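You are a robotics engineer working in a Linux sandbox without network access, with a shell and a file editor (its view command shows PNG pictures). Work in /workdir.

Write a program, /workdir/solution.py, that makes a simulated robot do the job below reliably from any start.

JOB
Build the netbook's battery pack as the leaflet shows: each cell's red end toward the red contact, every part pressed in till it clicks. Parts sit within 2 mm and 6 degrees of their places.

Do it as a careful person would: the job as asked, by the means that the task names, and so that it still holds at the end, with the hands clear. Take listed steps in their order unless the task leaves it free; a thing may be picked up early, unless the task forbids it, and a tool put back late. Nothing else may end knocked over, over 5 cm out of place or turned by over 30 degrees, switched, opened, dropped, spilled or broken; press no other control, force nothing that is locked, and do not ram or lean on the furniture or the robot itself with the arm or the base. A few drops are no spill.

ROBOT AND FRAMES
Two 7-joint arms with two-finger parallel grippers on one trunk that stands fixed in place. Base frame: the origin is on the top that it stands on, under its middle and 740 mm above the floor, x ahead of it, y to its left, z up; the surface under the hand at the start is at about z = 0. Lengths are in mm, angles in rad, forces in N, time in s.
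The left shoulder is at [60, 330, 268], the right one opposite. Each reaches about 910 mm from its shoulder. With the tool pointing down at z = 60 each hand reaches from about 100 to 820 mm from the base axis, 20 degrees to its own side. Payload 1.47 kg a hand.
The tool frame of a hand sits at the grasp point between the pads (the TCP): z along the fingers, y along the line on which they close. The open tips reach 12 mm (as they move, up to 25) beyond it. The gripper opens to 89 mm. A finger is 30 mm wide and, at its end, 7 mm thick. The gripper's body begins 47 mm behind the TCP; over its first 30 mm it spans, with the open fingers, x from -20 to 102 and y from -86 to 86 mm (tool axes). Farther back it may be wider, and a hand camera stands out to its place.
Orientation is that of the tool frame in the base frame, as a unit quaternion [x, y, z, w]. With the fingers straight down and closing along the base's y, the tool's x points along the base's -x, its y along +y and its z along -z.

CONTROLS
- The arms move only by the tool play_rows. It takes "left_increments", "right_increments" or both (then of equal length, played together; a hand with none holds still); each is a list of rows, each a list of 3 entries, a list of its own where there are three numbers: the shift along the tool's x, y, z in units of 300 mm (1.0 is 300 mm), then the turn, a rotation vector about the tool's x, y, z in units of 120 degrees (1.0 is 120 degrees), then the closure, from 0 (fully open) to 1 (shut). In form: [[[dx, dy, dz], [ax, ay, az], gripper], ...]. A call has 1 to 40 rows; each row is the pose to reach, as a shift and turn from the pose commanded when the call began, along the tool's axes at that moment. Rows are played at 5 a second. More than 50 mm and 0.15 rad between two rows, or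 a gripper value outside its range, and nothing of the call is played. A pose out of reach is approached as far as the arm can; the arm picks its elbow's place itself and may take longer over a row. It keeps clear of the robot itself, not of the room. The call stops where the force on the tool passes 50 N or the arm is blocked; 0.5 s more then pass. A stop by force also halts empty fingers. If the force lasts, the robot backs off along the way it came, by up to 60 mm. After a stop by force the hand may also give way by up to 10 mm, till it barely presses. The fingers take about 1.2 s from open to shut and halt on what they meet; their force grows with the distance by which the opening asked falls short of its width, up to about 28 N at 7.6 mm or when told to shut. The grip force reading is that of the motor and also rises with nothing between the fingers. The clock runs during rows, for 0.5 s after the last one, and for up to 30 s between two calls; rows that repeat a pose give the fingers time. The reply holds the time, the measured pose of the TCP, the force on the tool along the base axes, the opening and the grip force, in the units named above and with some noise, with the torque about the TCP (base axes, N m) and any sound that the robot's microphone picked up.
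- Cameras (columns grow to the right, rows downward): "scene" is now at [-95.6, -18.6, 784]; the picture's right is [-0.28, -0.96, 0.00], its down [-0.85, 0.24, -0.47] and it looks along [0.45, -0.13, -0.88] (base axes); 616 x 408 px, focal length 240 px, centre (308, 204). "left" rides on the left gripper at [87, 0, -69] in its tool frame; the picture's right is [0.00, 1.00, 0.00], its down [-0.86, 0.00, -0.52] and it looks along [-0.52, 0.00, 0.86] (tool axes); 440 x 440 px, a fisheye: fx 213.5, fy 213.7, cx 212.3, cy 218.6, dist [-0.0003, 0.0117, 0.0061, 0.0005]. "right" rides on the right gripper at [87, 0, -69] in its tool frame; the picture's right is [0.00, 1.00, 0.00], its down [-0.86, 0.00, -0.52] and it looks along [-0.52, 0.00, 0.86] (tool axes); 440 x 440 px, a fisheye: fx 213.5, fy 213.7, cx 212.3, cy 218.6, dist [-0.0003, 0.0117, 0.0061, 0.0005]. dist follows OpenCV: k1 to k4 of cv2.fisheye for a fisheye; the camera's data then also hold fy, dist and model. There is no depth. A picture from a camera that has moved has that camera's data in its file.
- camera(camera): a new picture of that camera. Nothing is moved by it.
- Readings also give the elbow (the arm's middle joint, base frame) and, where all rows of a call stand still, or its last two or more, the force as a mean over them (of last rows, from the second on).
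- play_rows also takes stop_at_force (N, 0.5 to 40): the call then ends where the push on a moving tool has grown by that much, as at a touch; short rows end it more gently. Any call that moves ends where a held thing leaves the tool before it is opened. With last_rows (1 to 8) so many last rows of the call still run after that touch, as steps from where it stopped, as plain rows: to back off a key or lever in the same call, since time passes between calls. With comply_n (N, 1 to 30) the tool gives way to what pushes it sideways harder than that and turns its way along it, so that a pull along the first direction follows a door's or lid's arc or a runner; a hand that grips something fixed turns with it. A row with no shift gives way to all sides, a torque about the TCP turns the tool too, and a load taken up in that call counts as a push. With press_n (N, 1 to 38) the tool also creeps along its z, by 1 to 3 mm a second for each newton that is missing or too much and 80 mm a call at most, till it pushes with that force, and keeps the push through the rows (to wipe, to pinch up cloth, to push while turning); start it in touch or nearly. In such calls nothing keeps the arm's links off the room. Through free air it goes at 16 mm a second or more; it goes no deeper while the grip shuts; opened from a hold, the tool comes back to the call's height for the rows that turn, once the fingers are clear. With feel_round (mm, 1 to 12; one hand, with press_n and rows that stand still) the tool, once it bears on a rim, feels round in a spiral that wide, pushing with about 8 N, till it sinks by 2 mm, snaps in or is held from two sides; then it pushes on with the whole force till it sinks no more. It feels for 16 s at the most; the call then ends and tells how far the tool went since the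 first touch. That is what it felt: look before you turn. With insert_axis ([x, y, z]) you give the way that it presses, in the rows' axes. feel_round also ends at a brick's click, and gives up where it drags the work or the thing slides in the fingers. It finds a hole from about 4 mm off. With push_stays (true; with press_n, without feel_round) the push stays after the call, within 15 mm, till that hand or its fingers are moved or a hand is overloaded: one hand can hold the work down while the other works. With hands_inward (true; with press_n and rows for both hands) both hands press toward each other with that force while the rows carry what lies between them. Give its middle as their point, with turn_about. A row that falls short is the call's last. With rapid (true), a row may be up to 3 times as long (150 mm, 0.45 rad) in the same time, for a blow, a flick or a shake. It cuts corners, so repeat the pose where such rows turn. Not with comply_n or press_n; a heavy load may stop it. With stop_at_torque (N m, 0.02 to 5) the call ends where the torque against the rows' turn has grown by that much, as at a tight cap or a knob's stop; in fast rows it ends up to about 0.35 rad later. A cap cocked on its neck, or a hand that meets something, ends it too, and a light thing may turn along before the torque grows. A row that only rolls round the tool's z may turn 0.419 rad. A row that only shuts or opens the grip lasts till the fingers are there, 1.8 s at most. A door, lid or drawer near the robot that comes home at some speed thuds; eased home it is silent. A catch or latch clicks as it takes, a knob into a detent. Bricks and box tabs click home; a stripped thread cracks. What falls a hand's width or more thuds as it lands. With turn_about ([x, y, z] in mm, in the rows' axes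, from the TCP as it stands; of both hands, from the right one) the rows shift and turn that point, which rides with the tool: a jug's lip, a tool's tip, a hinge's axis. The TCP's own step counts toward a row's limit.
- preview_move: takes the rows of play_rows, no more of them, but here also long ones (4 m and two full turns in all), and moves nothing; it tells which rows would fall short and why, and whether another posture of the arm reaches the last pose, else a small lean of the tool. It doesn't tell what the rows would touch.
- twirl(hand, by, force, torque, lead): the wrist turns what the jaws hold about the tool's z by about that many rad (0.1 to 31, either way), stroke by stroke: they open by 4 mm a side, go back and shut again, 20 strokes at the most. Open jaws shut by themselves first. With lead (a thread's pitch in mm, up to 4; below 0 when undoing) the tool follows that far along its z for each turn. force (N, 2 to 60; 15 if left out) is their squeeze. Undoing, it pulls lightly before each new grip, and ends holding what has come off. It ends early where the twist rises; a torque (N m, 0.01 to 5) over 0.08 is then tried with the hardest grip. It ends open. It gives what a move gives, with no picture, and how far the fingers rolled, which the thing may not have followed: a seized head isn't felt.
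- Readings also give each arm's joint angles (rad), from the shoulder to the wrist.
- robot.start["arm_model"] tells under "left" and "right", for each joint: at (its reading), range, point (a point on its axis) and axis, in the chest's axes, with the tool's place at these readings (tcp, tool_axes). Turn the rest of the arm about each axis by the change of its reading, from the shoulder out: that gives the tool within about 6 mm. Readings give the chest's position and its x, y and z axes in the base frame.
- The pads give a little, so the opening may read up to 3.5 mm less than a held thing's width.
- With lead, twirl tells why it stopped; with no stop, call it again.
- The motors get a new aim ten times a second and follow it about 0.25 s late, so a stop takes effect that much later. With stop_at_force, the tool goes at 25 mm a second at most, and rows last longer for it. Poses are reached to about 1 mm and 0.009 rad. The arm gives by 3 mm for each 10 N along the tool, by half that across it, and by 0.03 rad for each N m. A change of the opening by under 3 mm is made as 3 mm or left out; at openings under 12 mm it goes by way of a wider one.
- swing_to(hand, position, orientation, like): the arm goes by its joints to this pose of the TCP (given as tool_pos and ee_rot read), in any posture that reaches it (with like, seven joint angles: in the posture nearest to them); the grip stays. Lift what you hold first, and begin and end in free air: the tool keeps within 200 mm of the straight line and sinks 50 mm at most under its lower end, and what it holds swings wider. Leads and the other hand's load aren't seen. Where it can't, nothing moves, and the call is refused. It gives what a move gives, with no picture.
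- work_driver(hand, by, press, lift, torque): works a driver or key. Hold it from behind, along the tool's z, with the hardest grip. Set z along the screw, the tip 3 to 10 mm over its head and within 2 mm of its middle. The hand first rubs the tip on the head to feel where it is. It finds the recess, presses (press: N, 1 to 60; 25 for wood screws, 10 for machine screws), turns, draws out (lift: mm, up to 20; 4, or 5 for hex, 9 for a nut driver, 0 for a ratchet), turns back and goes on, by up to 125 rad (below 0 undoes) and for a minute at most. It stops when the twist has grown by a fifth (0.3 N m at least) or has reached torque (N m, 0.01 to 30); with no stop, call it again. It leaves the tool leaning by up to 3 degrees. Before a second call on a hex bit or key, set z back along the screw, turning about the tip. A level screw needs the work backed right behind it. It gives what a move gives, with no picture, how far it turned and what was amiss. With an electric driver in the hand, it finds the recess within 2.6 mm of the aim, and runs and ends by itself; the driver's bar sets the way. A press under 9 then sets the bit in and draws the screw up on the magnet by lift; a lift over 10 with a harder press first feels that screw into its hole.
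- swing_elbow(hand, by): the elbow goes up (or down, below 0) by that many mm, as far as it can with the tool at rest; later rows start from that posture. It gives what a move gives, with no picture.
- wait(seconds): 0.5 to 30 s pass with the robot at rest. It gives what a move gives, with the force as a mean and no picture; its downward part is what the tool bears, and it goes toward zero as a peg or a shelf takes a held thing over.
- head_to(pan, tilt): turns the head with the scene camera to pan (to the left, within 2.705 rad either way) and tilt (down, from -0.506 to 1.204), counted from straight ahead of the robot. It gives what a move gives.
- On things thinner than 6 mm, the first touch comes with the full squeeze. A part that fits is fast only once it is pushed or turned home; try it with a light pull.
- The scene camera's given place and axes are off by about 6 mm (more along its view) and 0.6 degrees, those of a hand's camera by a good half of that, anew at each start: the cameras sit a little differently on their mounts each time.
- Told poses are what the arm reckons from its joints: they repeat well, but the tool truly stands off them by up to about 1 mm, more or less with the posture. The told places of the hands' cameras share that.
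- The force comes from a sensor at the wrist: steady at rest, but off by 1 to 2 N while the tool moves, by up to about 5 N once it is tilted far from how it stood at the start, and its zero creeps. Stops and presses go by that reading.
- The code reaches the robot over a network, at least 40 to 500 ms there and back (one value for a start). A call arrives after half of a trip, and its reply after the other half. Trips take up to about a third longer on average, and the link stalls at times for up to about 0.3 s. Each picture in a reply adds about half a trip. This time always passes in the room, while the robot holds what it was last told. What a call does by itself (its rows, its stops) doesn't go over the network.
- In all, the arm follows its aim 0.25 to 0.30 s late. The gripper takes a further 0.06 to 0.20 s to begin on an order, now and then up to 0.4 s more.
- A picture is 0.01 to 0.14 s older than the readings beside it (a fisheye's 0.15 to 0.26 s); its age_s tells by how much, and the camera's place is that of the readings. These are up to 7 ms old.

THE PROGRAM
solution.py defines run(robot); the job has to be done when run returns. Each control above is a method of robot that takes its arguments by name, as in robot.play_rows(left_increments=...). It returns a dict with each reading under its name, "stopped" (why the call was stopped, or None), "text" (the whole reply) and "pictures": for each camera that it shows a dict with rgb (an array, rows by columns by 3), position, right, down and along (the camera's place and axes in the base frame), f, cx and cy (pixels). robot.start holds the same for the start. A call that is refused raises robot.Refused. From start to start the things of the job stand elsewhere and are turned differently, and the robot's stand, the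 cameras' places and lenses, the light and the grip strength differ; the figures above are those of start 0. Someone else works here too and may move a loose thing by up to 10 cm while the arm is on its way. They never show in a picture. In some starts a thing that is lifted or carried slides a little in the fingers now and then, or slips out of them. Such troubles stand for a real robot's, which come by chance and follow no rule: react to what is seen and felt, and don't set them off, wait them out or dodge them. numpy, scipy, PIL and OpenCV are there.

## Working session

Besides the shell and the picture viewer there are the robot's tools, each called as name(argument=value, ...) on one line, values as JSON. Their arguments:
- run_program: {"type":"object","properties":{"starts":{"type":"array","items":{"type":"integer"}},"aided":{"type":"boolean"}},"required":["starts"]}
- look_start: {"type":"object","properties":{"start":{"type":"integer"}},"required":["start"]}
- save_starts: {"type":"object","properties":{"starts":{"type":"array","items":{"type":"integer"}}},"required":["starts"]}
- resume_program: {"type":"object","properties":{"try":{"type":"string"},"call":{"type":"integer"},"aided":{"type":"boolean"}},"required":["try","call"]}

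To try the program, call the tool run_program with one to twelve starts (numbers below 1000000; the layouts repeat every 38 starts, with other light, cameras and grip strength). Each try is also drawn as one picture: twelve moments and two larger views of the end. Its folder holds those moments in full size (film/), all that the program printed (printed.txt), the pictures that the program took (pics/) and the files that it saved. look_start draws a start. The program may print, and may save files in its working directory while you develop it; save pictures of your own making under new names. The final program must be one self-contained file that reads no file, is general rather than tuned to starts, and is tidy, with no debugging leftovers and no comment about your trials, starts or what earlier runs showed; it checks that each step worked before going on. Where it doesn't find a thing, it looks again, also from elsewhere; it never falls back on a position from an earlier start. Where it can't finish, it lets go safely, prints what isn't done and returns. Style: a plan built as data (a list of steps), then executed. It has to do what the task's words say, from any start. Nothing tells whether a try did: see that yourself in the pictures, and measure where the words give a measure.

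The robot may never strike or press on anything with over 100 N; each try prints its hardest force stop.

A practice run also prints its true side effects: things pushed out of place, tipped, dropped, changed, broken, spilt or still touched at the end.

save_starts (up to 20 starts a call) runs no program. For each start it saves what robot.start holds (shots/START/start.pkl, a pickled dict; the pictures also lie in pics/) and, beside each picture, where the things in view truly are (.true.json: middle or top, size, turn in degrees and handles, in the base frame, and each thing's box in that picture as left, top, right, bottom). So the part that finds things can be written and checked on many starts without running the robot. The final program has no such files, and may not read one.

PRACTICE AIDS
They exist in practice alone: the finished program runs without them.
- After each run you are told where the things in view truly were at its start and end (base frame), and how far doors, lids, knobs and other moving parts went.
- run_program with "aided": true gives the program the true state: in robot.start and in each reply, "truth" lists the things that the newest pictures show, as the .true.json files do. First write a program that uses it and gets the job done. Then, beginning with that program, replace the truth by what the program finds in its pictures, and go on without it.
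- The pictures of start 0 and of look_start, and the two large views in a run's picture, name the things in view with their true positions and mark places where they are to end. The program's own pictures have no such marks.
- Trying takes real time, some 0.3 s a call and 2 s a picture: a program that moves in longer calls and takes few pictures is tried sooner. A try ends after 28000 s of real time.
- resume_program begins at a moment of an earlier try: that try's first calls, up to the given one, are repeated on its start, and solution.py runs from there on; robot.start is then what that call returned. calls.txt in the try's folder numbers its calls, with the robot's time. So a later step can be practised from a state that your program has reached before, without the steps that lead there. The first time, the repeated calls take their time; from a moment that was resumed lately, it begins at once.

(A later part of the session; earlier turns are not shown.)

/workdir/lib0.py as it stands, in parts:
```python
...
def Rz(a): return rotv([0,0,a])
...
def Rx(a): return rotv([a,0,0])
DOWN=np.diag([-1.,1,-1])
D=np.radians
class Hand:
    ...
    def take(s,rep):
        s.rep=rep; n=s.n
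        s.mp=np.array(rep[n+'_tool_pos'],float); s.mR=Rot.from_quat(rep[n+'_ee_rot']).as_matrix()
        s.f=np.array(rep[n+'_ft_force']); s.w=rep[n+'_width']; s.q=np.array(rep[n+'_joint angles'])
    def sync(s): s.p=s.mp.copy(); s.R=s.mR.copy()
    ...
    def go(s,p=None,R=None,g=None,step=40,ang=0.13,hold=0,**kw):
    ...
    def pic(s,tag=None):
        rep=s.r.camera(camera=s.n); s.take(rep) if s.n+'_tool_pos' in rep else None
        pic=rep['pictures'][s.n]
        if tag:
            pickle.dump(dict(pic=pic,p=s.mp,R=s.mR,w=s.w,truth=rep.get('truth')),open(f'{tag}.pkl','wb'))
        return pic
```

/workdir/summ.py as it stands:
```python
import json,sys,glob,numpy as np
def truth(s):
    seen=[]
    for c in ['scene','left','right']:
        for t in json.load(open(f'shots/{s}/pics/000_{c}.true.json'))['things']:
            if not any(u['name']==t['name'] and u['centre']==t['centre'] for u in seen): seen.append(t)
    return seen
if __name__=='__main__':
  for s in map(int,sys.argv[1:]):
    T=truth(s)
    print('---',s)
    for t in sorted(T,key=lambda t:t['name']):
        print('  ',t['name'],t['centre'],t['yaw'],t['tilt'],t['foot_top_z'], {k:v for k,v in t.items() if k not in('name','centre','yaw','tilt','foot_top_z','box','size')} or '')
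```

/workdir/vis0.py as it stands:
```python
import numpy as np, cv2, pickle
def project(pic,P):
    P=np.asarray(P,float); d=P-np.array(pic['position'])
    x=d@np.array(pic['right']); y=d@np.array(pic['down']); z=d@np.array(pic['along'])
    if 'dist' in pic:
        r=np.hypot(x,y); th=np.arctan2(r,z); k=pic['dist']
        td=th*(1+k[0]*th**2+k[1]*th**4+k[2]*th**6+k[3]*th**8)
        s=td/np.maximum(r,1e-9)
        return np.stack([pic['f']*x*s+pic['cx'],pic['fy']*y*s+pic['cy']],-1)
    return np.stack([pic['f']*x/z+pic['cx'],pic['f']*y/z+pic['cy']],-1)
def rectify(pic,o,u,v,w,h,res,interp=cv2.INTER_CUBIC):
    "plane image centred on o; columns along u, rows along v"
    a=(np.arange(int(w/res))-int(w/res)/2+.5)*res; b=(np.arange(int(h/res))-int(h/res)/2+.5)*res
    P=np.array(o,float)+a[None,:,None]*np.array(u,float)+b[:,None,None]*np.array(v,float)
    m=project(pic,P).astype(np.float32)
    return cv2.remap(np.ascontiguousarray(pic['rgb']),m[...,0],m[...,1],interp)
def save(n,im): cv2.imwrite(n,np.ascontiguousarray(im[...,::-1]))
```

View /workdir/pics/a.png

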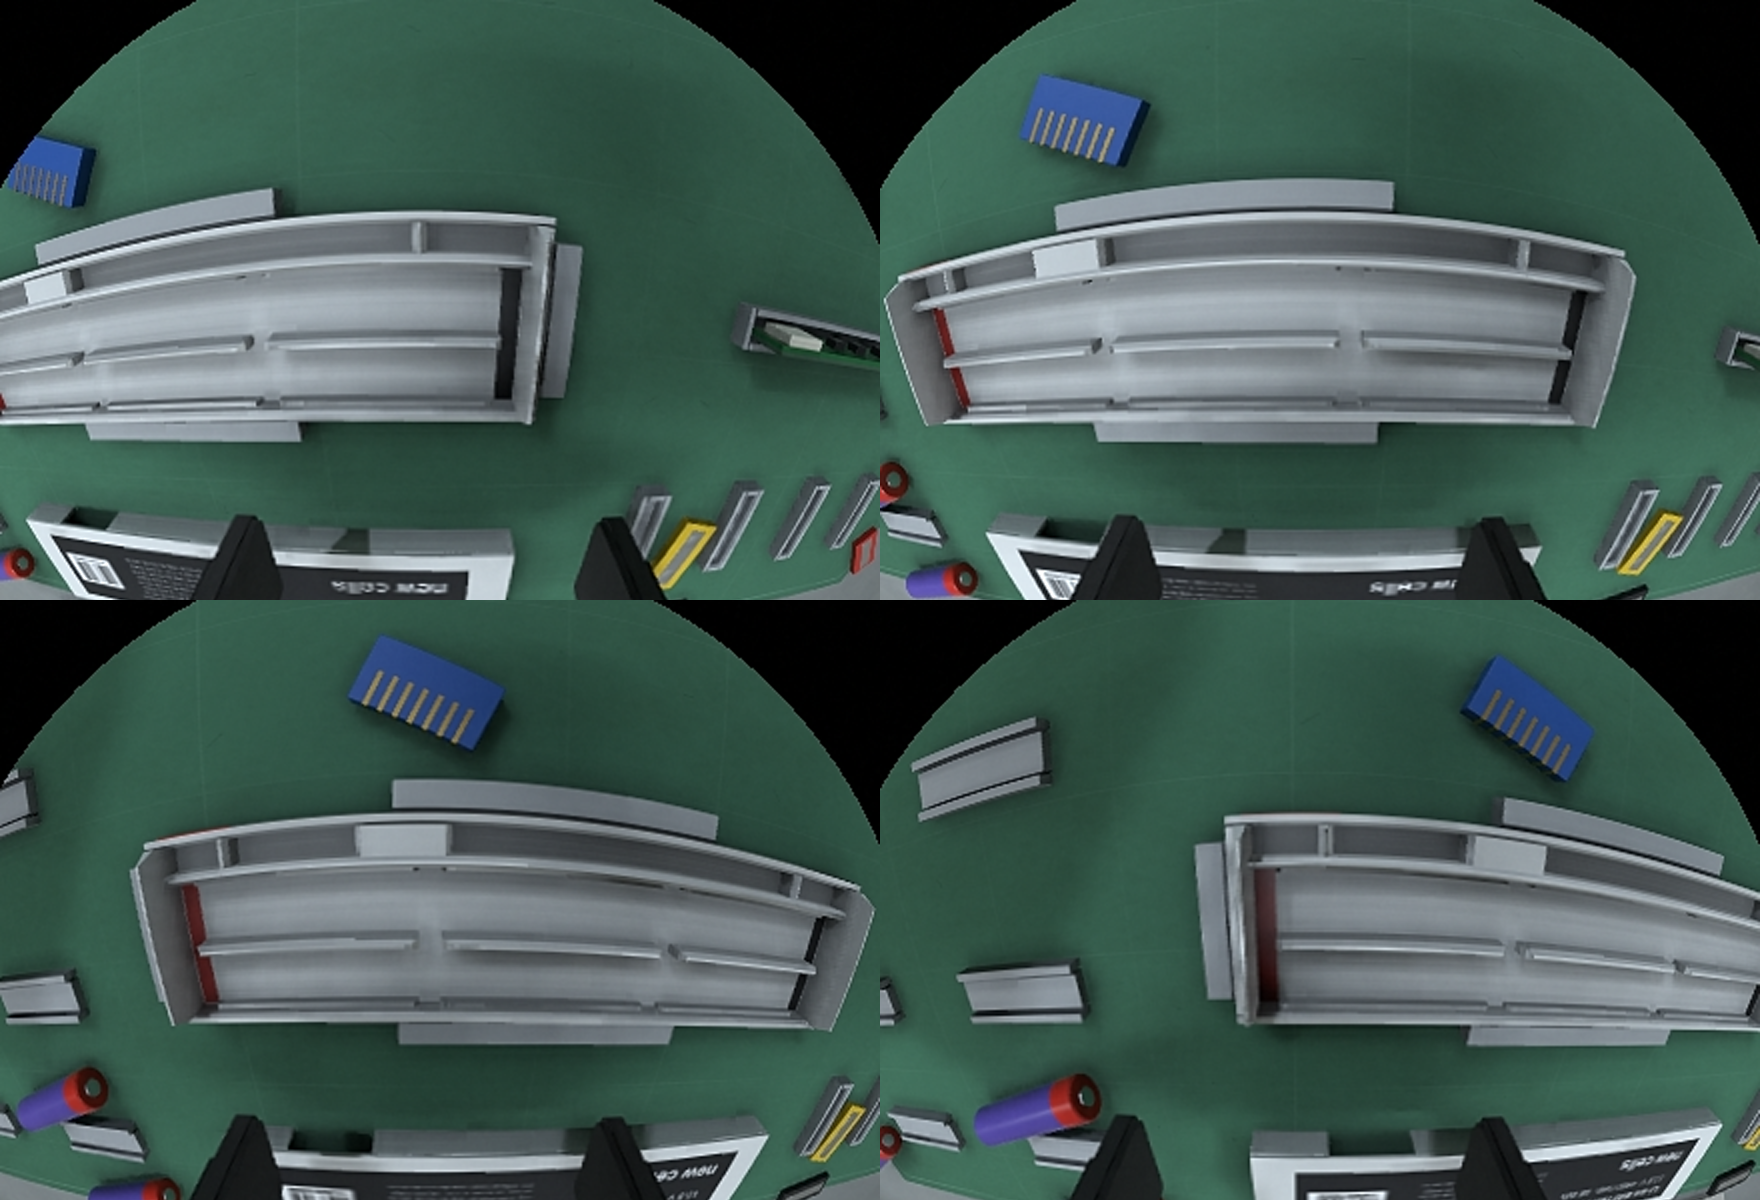

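```bash
cd /workdir; python3 - <<'E'
from vis0 import *
def ld(k): return pickle.load(open(f'runs/005_start1/p{k}.pkl','rb'))['pic']
f=lambda ks:[cv2.resize(ld(k)['rgb'],None,fx=2,fy=2,interpolation=cv2.INTER_CUBIC)[:600] for k in ks]
ims=f((6,7,8,10))
save('pics/a.png',np.vstack([np.hstack(ims[:2]),np.hstack(ims[2:4])]))
ims=f((13,14,15,16))
save('pics/b.png',np.vstack([np.hstack(ims[:2]),np.hstack(ims[2:4])]))
ims=f((11,12,17,18))
save('pics/c.png',np.vstack([np.hstack(ims[:2]),np.hstack(ims[2:4])]))
E
```

```text
(no output)
```

View /workdir/pics/a.png

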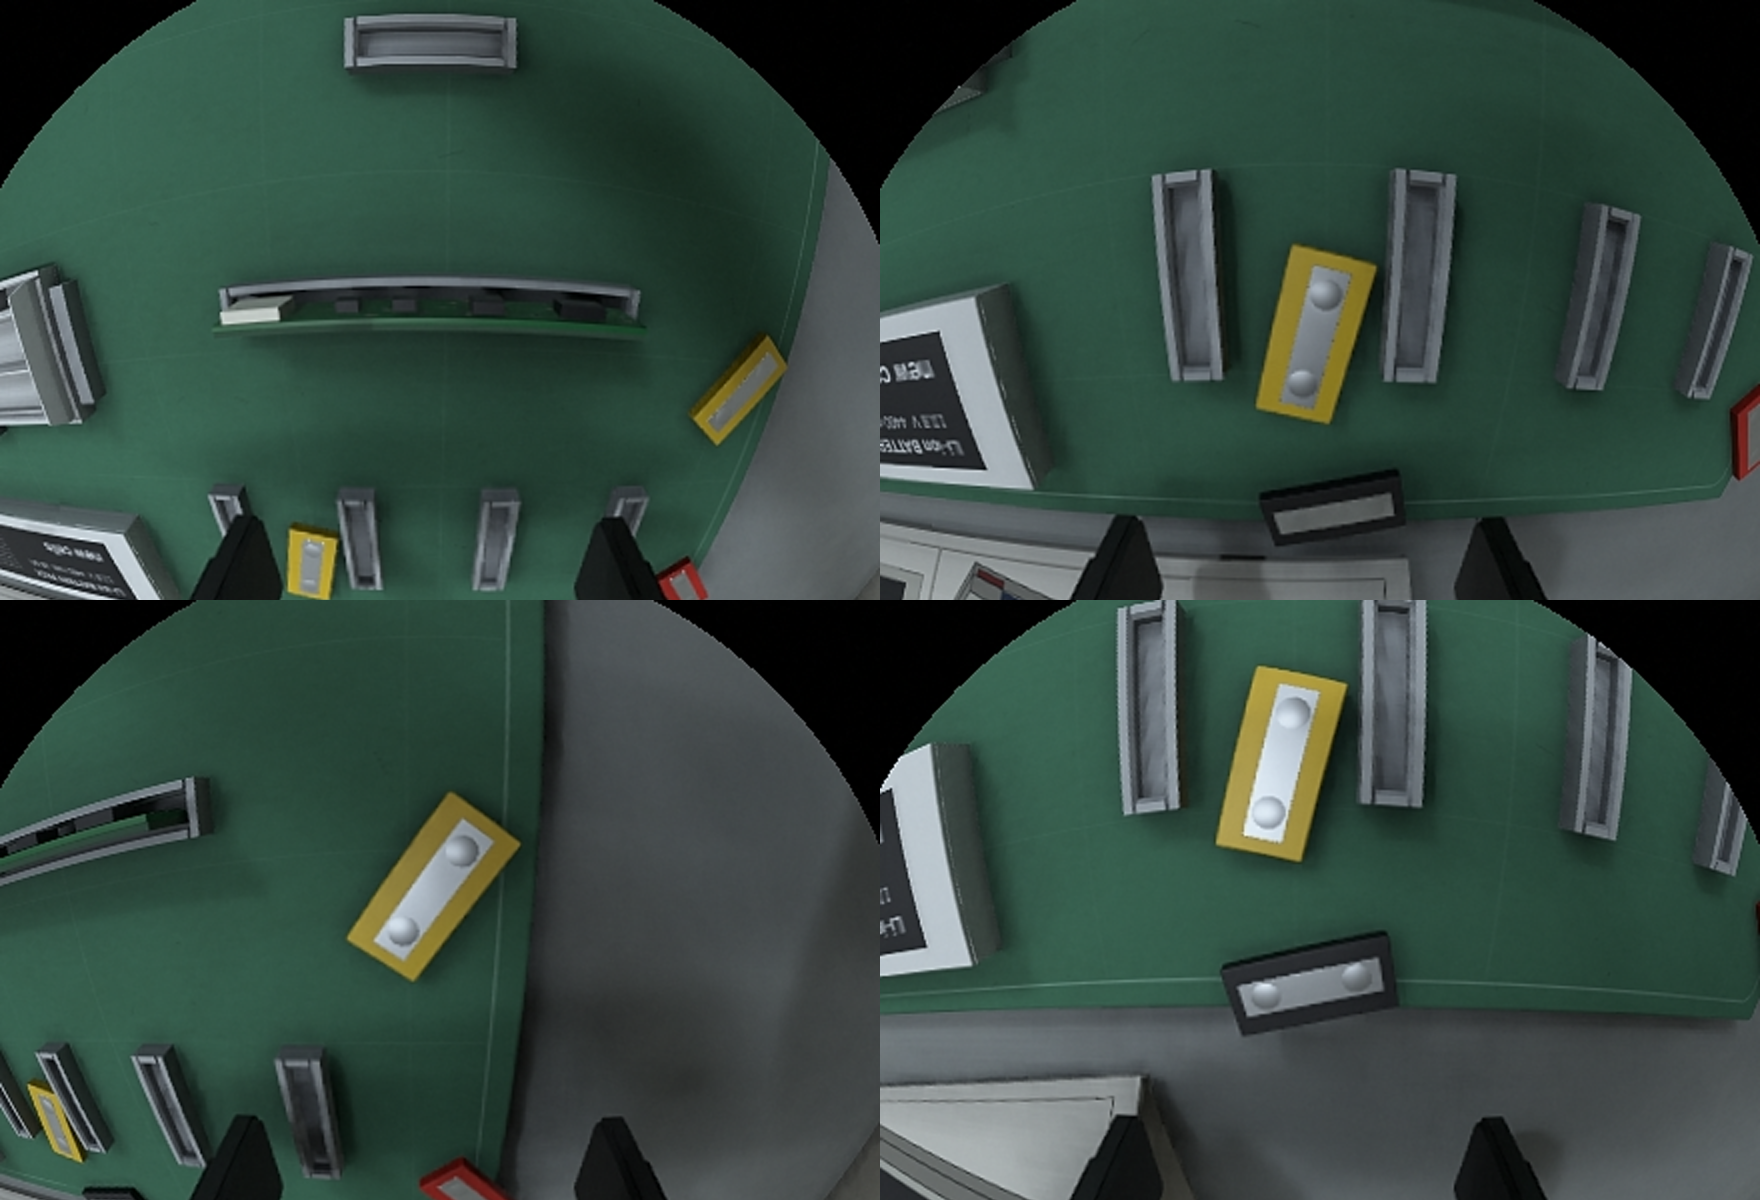

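View /workdir/pics/b.png

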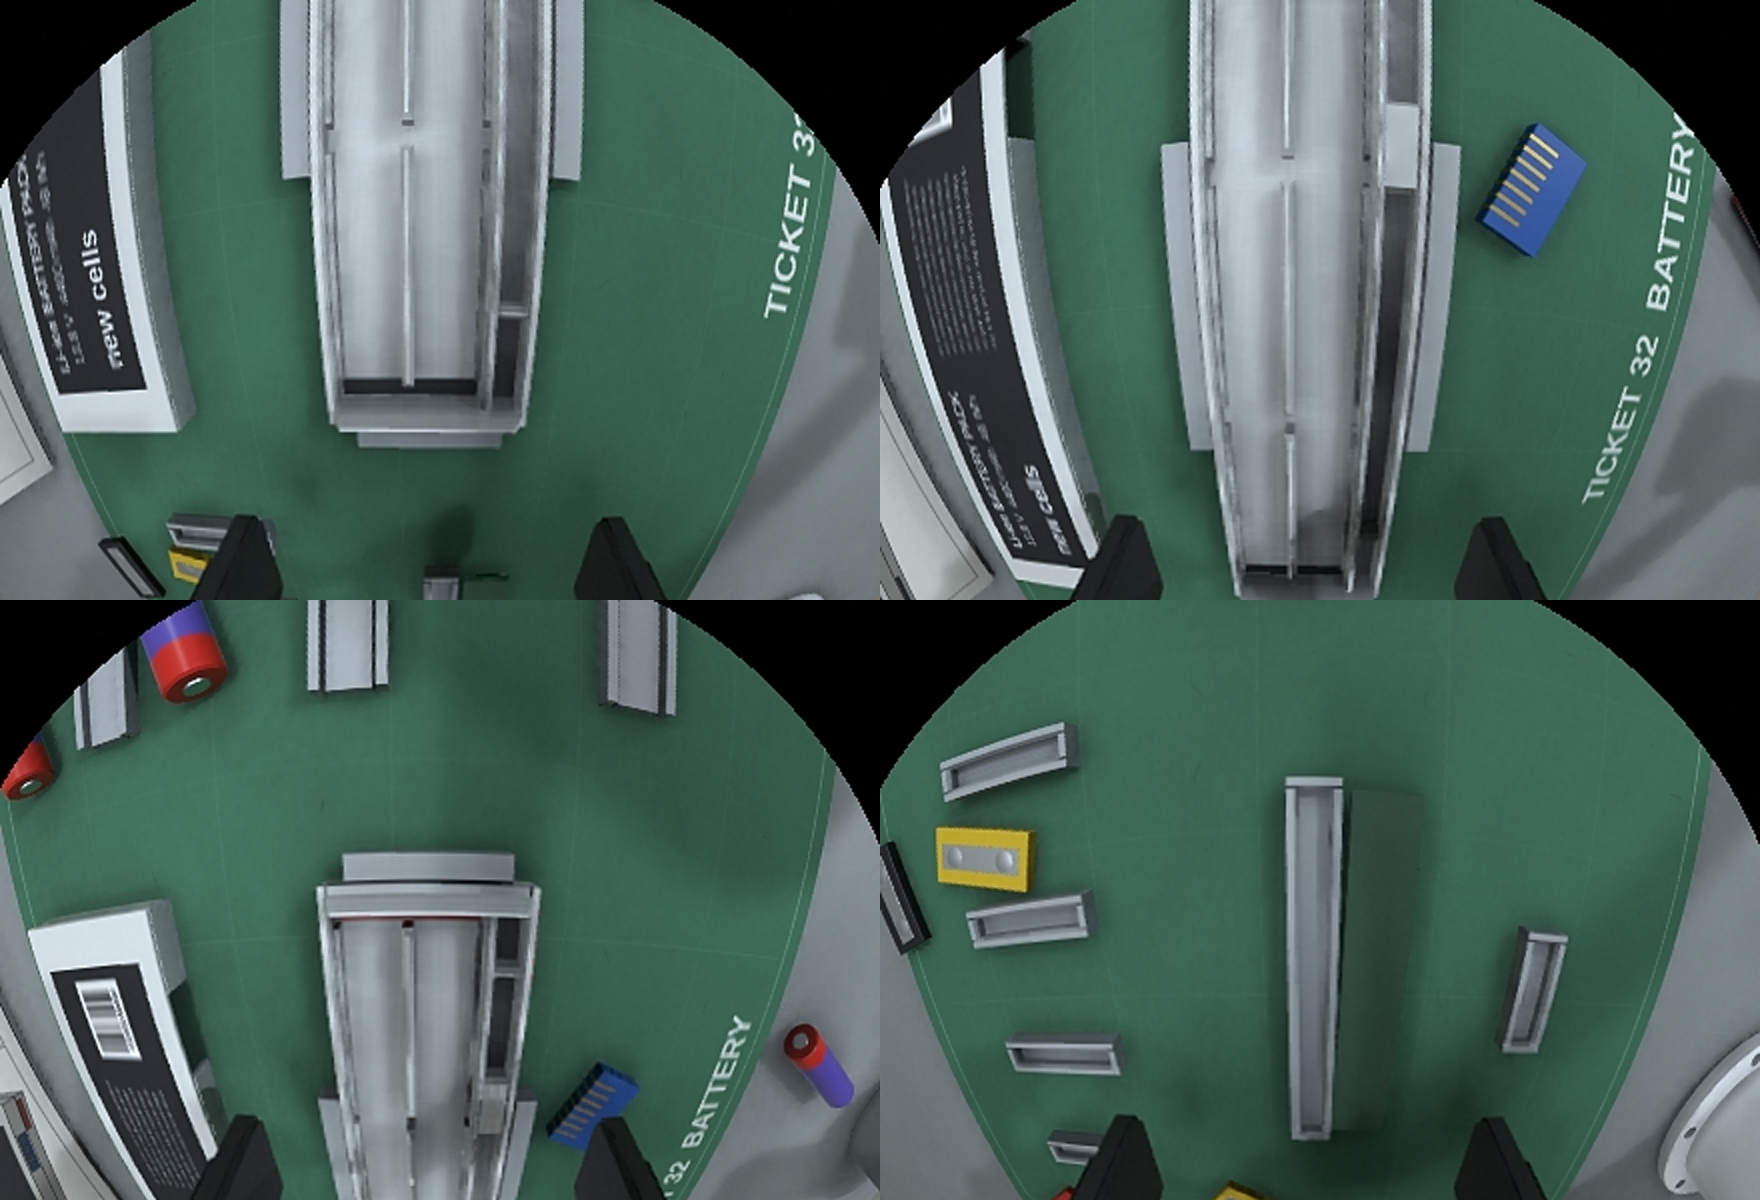

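View /workdir/pics/c.png

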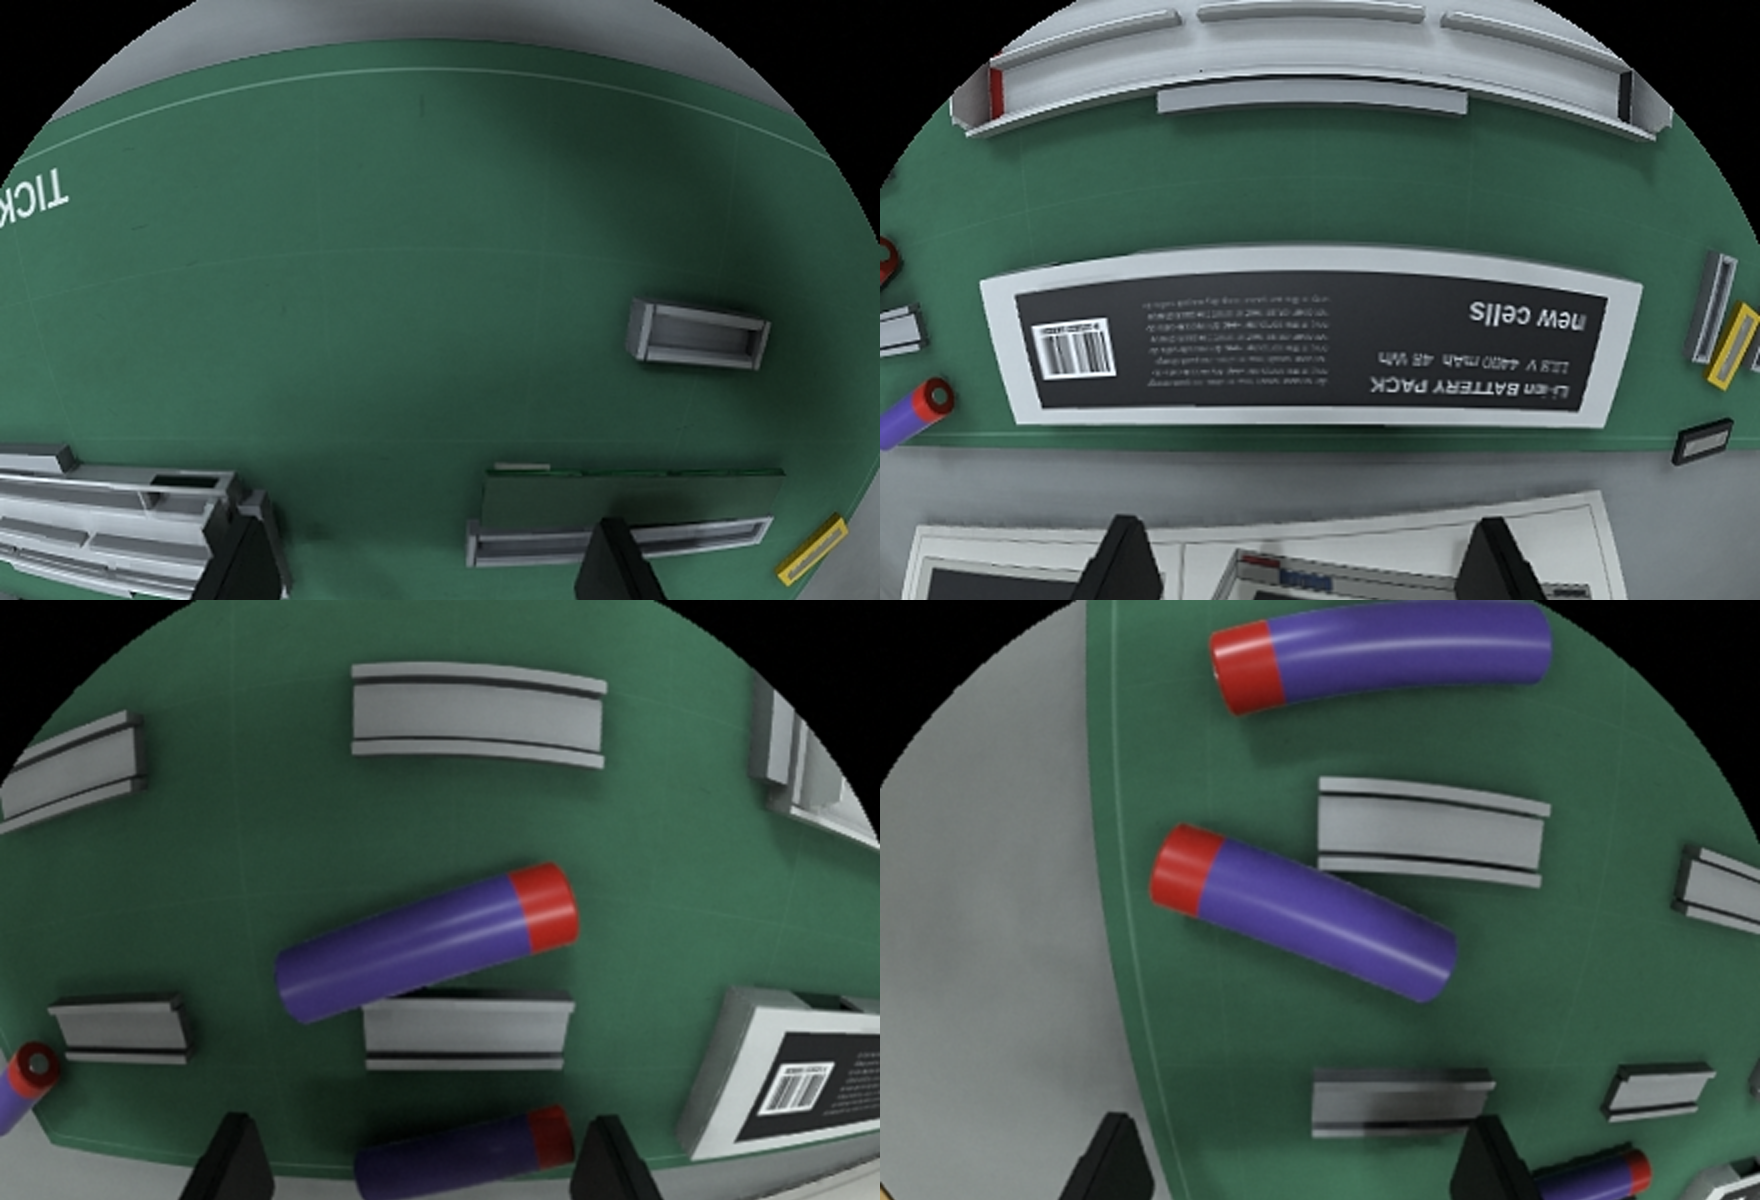

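```bash
cd /workdir; python3 - <<'E'
from vis0 import *
from summ import truth
import matplotlib
E
python3 - <<'E'
import os; os.chdir('/workdir')
from vis0 import *
from summ import truth
ims=[]
for s in (0,9,13,31):
    d=pickle.load(open(f'shots/{s}/start.pkl','rb'))
    im=rectify(d['pictures']['scene'],[300,0,0],[0,-1,0],[-1,0,0],2000,1200,2.4).copy()
    for y in range(-1000,1001,200):
        c=int((1000-y)/2.4); cv2.line(im,(c,0),(c,12),(255,255,0),1); cv2.putText(im,str(y),(c-15,25),0,.4,(255,255,0))
    for x in range(-200,901,200):
        r=int((900-x)/2.4); cv2.line(im,(0,r),(12,r),(255,255,0),1); cv2.putText(im,str(x),(15,r),0,.4,(255,255,0))
    ims.append(im)
save('pics/a.png',np.vstack([np.hstack(ims[:2]),np.hstack(ims[2:4])]))
# scatter of all parts in the base frame and in the board frame
out=[]
for rel in (0,1):
    im=np.full((520,1100,3),255,np.uint8)
    P=lambda x,y:(int(550-y),int(560-x))
    if rel: cv2.rectangle(im,P(190,380),P(490,-380),(0,160,0)); cv2.rectangle(im,P(301,116),P(359,-116),(0,0,0))
    else:
        for y in (330,-330): cv2.circle(im,P(60,y),63,(0,0,0))
    col={'lithium cell':(120,0,200),'link contact':(200,170,0),'red contact':(255,0,0),'black contact':(0,0,0),'protection board':(0,140,0),'blade connector':(0,100,255)}
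    for s in range(38):
        T=truth(s); b=[t for t in T if t['name']=='green work board'][0]['centre']
        for t in T:
            if t['name'] in col:
                c=np.array(t['centre'][:2])-(np.array(b[:2])-[340,0] if rel else 0)
                a=np.radians(t['yaw'])+(np.pi/2 if 'contact' in t['name'] else 0); L=max(t['size'])/2
                u=np.array([np.cos(a),np.sin(a)])*L
                cv2.line(im,P(*(c-u)),P(*(c+u)),col[t['name']],2)
    out.append(im)
save('pics/b.png',np.vstack(out))
for s in range(38):
    T=truth(s)
    print(s,[(t['name'][:5],t['centre'][2],t['tilt'],t['foot_top_z']) for t in T if (t['name']=='lithium cell' and t['centre'][2] not in (9,21,26)) or (t['name']!='lithium cell' and t['name'] in col and t['tilt']!=90)])
E
```

```text
0 [('black', 25.0, 0, [15.0, 34.0]), ('lithi', 18.0, 21, [-2.0, 38.0])]
1 [('prote', 25.0, 0, [15.0, 34.0])]
2 []
3 [('lithi', 16.0, 17, [-2.0, 34.0])]
4 []
5 []
6 [('lithi', 18.0, 162, [0.0, 37.0])]
7 [('link ', 25.0, 0, [15.0, 34.0]), ('lithi', 24.0, 13, [10.0, 38.0]), ('prote', 13.0, 79, [0.0, 26.0])]
8 [('link ', 11.0, 64, [0.0, 23.0]), ('blade', 12.0, 126, [0.0, 25.0])]
9 []
10 [('link ', 10.0, 180, [0.0, 19.0]), ('prote', 15.0, 94, [0.0, 30.0])]
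11 [('lithi', 16.0, 21, [-3.0, 35.0]), ('prote', 14.0, 91, [0.0, 29.0])]
12 [('link ', 10.0, 0, [0.0, 19.0])]
13 [('link ', 11.0, 62, [0.0, 22.0]), ('red c', 10.0, 98, [0.0, 20.0]), ('prote', 25.0, 0, [15.0, 34.0])]
14 []
15 []
16 [('link ', 11.0, 98, [0.0, 22.0]), ('lithi', 15.0, 52, [-4.0, 34.0])]
17 []
18 [('link ', 25.0, 0, [15.0, 34.0]), ('link ', 13.0, 74, [0.0, 25.0])]
19 [('red c', 12.0, 103, [0.0, 24.0]), ('lithi', 17.0, 21, [-2.0, 37.0])]
20 []
21 [('lithi', 15.0, 17, [-2.0, 33.0])]
22 []
23 [('lithi', 25.0, 14, [10.0, 41.0])]
24 [('lithi', 16.0, 65, [-3.0, 35.0]), ('blade', 10.0, 83, [0.0, 20.0])]
25 [('link ', 25.0, 0, [15.0, 34.0])]
26 [('lithi', 20.0, 22, [-1.0, 42.0])]
27 [('link ', 25.0, 0, [15.0, 34.0])]
28 [('prote', 25.0, 0, [15.0, 34.0])]
29 []
30 [('prote', 25.0, 0, [15.0, 34.0])]
31 []
32 [('black', 25.0, 0, [15.0, 34.0])]
33 [('blade', 12.0, 96, [0.0, 23.0])]
34 [('lithi', 17.0, 165, [-1.0, 35.0]), ('blade', 10.0, 82, [0.0, 21.0])]
35 [('link ', 12.0, 86, [0.0, 23.0]), ('red c', 11.0, 109, [0.0, 22.0]), ('lithi', 18.0, 27, [-3.0, 39.0])]
36 [('red c', 10.0, 82, [0.0, 20.0])]
37 [('lithi', 15.0, 110, [-3.0, 33.0]), ('prote', 15.0, 96, [0.0, 30.0])]Traceback (most recent call last):
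  File "<stdin>", line 3, in <module>
ModuleNotFoundError: No module named 'matplotlib'
```

View /workdir/pics/a.png

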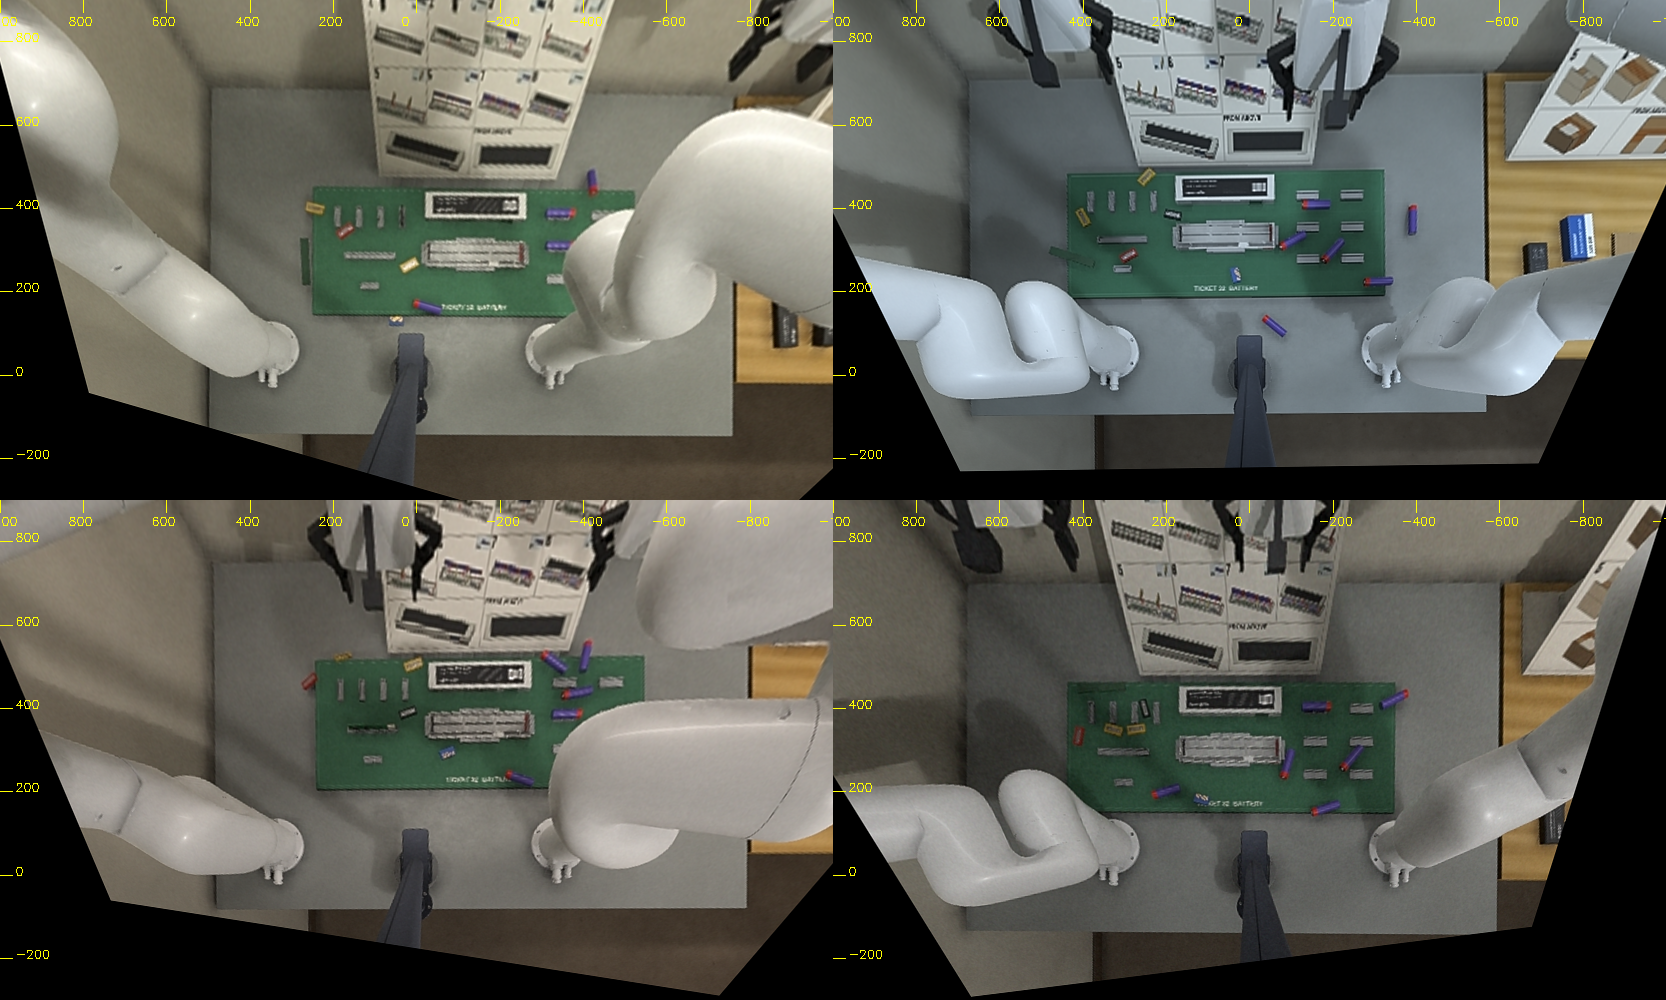

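View /workdir/pics/b.png

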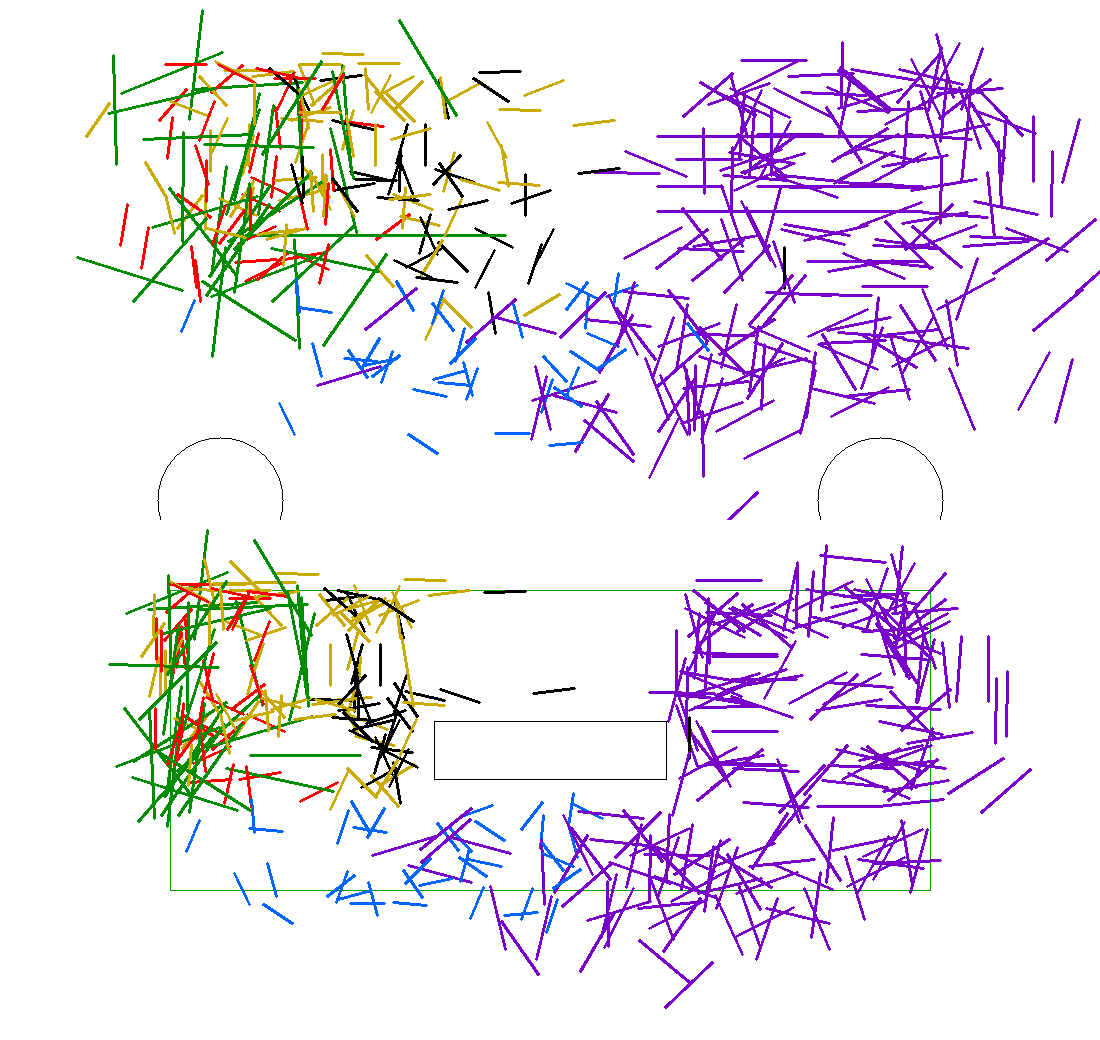

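```bash
cd /workdir
cat >> lib0.py <<'E'

def skew_rot(a,t):
    K=np.array([[0,-a[2],a[1]],[a[2],0,-a[0]],[-a[1],a[0],0]])
    return np.eye(3)+np.sin(t)*K+(1-np.cos(t))*K@K
class Kin:
    def __init__(s,start,name):
        m=start['arm_model'][name]; c=np.array(start['chest position'])
        s.q0=np.array(m['at']); s.lim=np.array(m['range']); s.pt=np.array(m['point'])+c
        s.ax=np.array(m['axis']); s.ax/=np.linalg.norm(s.ax,axis=1)[:,None]
        s.tcp=np.array(m['tcp'])+c; s.R0=np.array(m['tool_axes']).T
    def fk(s,q):
        R=np.eye(3); t=np.zeros(3); P=[];A=[]
        for i in range(7):
            P.append(R@s.pt[i]+t); A.append(R@s.ax[i])
            Ri=skew_rot(s.ax[i],q[i]-s.q0[i]); t=t+R@(s.pt[i]-Ri@s.pt[i]); R=R@Ri
        return R@s.tcp+t,R@s.R0,np.array(P),np.array(A)
    def ik(s,p,R,q,pref=None,it=100):
        q=np.array(q,float)
        for k in range(it):
            pp,RR,P,A=s.fk(q)
            e=np.r_[(p-pp)/300,Rot.from_matrix(R@RR.T).as_rotvec()]
            J=np.vstack([np.cross(A,pp-P).T/300,A.T])
            Ji=J.T@np.linalg.inv(J@J.T+1e-4*np.eye(6))
            dq=Ji@e
            if pref is not None and k<it-10: dq+=(np.eye(7)-Ji@J)@(0.5*pref(q))
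            q=np.clip(q+dq*min(1,0.4/max(1e-9,np.abs(dq).max())),s.lim[:,0]+.05,s.lim[:,1]-.05)
        return q,np.linalg.norm(e)
def swing(h,p,R,like):
    rep=h.r.swing_to(hand=h.n,position=[float(v) for v in p],orientation=[float(v) for v in Rot.from_matrix(R).as_quat()],like=[float(v) for v in like])
    h.take(rep); h.p=np.array(p,float); h.R=R
    if rep['stopped']: h.sync(); print('STOP',rep['stopped'])
    return rep
def swing_ik(h,K,p,R,seed=None):
    pref=lambda q:np.array([0,0,-q[2],0,-0.3*q[4],0,0])
    best=None
    for j7 in (-2,0,2):
        q=np.array(h.q if seed is None else seed); q[6]=j7
        q,e=K.ik(np.array(p,float),R,q,pref)
        c=e*1000+abs(q[6])*.3+abs(q[2])
        if best is None or c<best[0]: best=(c,q)
    q=best[1]; t0=h.rep['time_s']
    rep=swing(h,p,R,q); print(h.n,'swing',q.round(2),h.q.round(2),h.mp,round(rep['time_s']-t0,1))
    return rep
E
cat > solution.py <<'E'
import sys,time; sys.path.insert(0,'/workdir')
from lib0 import *
def run(robot):
    L=Hand(robot,'left'); Rr=Hand(robot,'right'); KL=Kin(robot.start,'left'); KR=Kin(robot.start,'right')
    # left camera looks along -y at the right gripper
    RL=Rx(-D(59))@Rz(-D(90))@DOWN
    print(RL, RL@np.array([-.52,0,.86]))
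    c=np.array([330,130,215.])
    t=time.time()
    rep=swing_ik(L,KL,c-RL@np.array([87,0,-69.]),RL); print(rep['text'],time.time()-t)
    swing_ik(Rr,KR,[330,-60,200],Rz(D(90))@DOWN)
    k=0
    for g in (0,.25,.5,.75,1):
        Rr.go(g=g); rep=Rr.go(hold=2); print(g,Rr.w,rep['right_grip_force'])
        pic=L.pic(); pickle.dump(dict(pic=pic,p=Rr.mp,R=Rr.mR,w=Rr.w),open(f'g{k}.pkl','wb')); Rr.pic(f'own{k}'); k+=1
    swing_ik(Rr,KR,[330,-100,200],DOWN)
    for g in (1,0):
        Rr.go(g=g); Rr.go(hold=2); print(g,Rr.w)
        pic=L.pic(); pickle.dump(dict(pic=pic,p=Rr.mp,R=Rr.mR,w=Rr.w),open(f'g{k}.pkl','wb')); k+=1
    swing_ik(Rr,KR,[330,-200,150],DOWN)
    pic=L.pic(); pickle.dump(dict(pic=pic,p=Rr.mp,R=Rr.mR,w=Rr.w),open(f'g{k}.pkl','wb')); k+=1
    # touch the board at several openings
    swing_ik(Rr,KR,[230,-110,100],DOWN)
    for g in (0,.2,.4,.5,.6,.7,.8,.9,1):
        Rr.go([230,-110,45],DOWN); Rr.go(g=g); Rr.go(hold=1); f0=Rr.f.copy()
        rep=Rr.go([230,-110,15],step=1.5,stop_at_force=3)
        z=Rr.mp[2]; f=Rr.f.copy()
        r2=robot.wait(seconds=0.5); Rr.take(r2)
        print(g,Rr.w,z,f-f0,Rr.mp,Rr.f-f0)
        if g==0: print(rep['text'])
    Rr.go([230,-110,100],DOWN)
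E
```

```text
(no output)
```

run_program(starts=[1], aided=true)

```text
start 1: the program ran to its end; ended at 127 s after 78 calls; force stops 0; side effects: none; picture: runs/006_start1/film.png
truly, at the start (base frame, mm): black contact middle [482.0, 209.0, 15.0], turned 8.0 degrees; link contact middle [430.0, 202.0, 15.0], turned 74.0 degrees; link contact middle [348.0, 360.0, 15.0], turned 52.0 degrees; red contact middle [455.0, 377.0, 15.0], turned 49.0 degrees; lithium cell middle [400.0, -201.0, 21.0], turned 109.0 degrees; lithium cell middle [451.0, -364.0, 21.0], turned 119.0 degrees; lithium cell middle [466.0, -189.0, 21.0], turned 108.0 degrees; lithium cell middle [294.0, -324.0, 21.0], turned -112.0 degrees; lithium cell middle [137.0, -42.0, 9.0], turned -30.0 degrees; lithium cell middle [236.0, -309.0, 21.0], turned -78.0 degrees; protection board middle [325.0, 250.0, 25.0], turned -90.0 degrees; blade connector middle [269.0, -32.0, 15.0], turned 64.0 degrees; battery lid middle [440.0, 5.0, 19.0], turned -90.0 degrees; battery shell middle [330.0, 5.0, 23.0], turned -90.0 degrees; green work board middle [340.0, 5.0, 10.0], turned -90.0 degrees; battery leaflet middle [614.0, 29.0, 133.0], turned -89.0 degrees
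truly, at the end (base frame, mm): black contact middle [482.0, 209.0, 15.0], turned 8.0 degrees; link contact middle [430.0, 202.0, 15.0], turned 74.0 degrees; link contact middle [348.0, 360.0, 15.0], turned 52.0 degrees; red contact middle [455.0, 377.0, 15.0], turned 49.0 degrees; lithium cell middle [400.0, -201.0, 21.0], turned 109.0 degrees; lithium cell middle [451.0, -364.0, 21.0], turned 119.0 degrees; lithium cell middle [466.0, -189.0, 21.0], turned 108.0 degrees; lithium cell middle [294.0, -324.0, 21.0], turned -112.0 degrees; lithium cell middle [137.0, -42.0, 9.0], turned -30.0 degrees; lithium cell middle [236.0, -309.0, 21.0], turned -78.0 degrees; protection board middle [325.0, 250.0, 25.0], turned -90.0 degrees; blade connector middle [269.0, -32.0, 15.0], turned 64.0 degrees; battery lid middle [440.0, 5.0, 19.0], turned -90.0 degrees; battery shell middle [330.0, 5.0, 23.0], turned -90.0 degrees; green work board middle [340.0, 5.0, 10.0], turned -90.0 degrees; battery leaflet middle [614.0, 29.0, 133.0], turned -89.0 degrees
ot: [0.001, 1.0, 0.001, -0.001]
right_ft_force: [0.4, 0.0, 0.1]
right_wrist_torque: [0.01, 0.03, 0.0]
right_width: 88.9
right_grip_force: 0.0
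right_joint angles: [0.918, -0.141, -0.007, 2.929, 0.002, 0.354, -2.231]
right_elbow: [67.1, -321.9, 566.0]
right joints allow a turn about the tool's z of: [5.76, -0.873]
chest position: [-0.1, 0.1, 268.0]
chest axes: [[1.0, 0.0, 0.0], [0.0, 1.0, 0.0], [0.0, 0.0, 1.0]]
head pan, tilt: [-0.033, 1.115]
stopped in row 16 (right hand): the force on the tool changed by as much as was asked; the commanded pose now lies on the row's line, as far along as the tool got
STOP stopped in row 12 (right hand): the force on the tool changed by as much as was asked; the commanded pose now lies on the row's line, as far along as the tool got
0.2 70.9 30.6 [0.  0.2 0.9] [ 229.8 -109.6   30.6] [-0.3 -0.1  0.6]
STOP stopped in row 9 (right hand): the force on the tool changed by as much as was asked; the commanded pose now lies on the row's line, as far along as the tool got
0.4 52.9 34.5 [-0.4  0.   0.3] [ 230.4 -111.    34.5] [-0.4  0.4 -0.3]
STOP stopped in row 9 (right hand): the force on the tool changed by as much as was asked; the commanded pose now lies on the row's line, as far along as the tool got
0.5 44.6 35.9 [-0.3 -0.3  0.6] [ 230.  -110.2   36. ] [-0.7  0.1  0.7]
STOP stopped in row 8 (right hand): the force on the tool changed by as much as was asked; the commanded pose now lies on the row's line, as far along as the tool got
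0.6 36.0 36.7 [0.3 0.2 0.1] [ 229.7 -110.4   36.7] [ 0.6  0.2 -0.1]
STOP stopped in row 8 (right hand): the force on the tool changed by as much as was asked; the commanded pose now lies on the row's line, as far along as the tool got
0.7 26.6 37.1 [ 0.2 -0.1  0.3] [ 230.2 -110.5   37.1] [-0.3 -0.2  0.7]
STOP stopped in row 8 (right hand): the force on the tool changed by as much as was asked; the commanded pose now lies on the row's line, as far along as the tool got
0.8 18.0 37.5 [-0.9  0.2  1.2] [ 230.  -110.9   37.4] [ 0.1  0.3 -0.5]
STOP stopped in row 8 (right hand): the force on the tool changed by as much as was asked; the commanded pose now lies on the row's line, as far along as the tool got
0.9 7.9 37.3 [ 0.  -0.1  0. ] [ 230.1 -110.3   37.3] [ 0.2 -0.2  0.2]
STOP stopped in row 8 (right hand): the force on the tool changed by as much as was asked; the commanded pose now lies on the row's line, as far along as the tool got
1 0.0 36.4 [0.2 0.3 0.7] [ 230.1 -110.5   36.4] [ 0.2  0.  -0.1]
```

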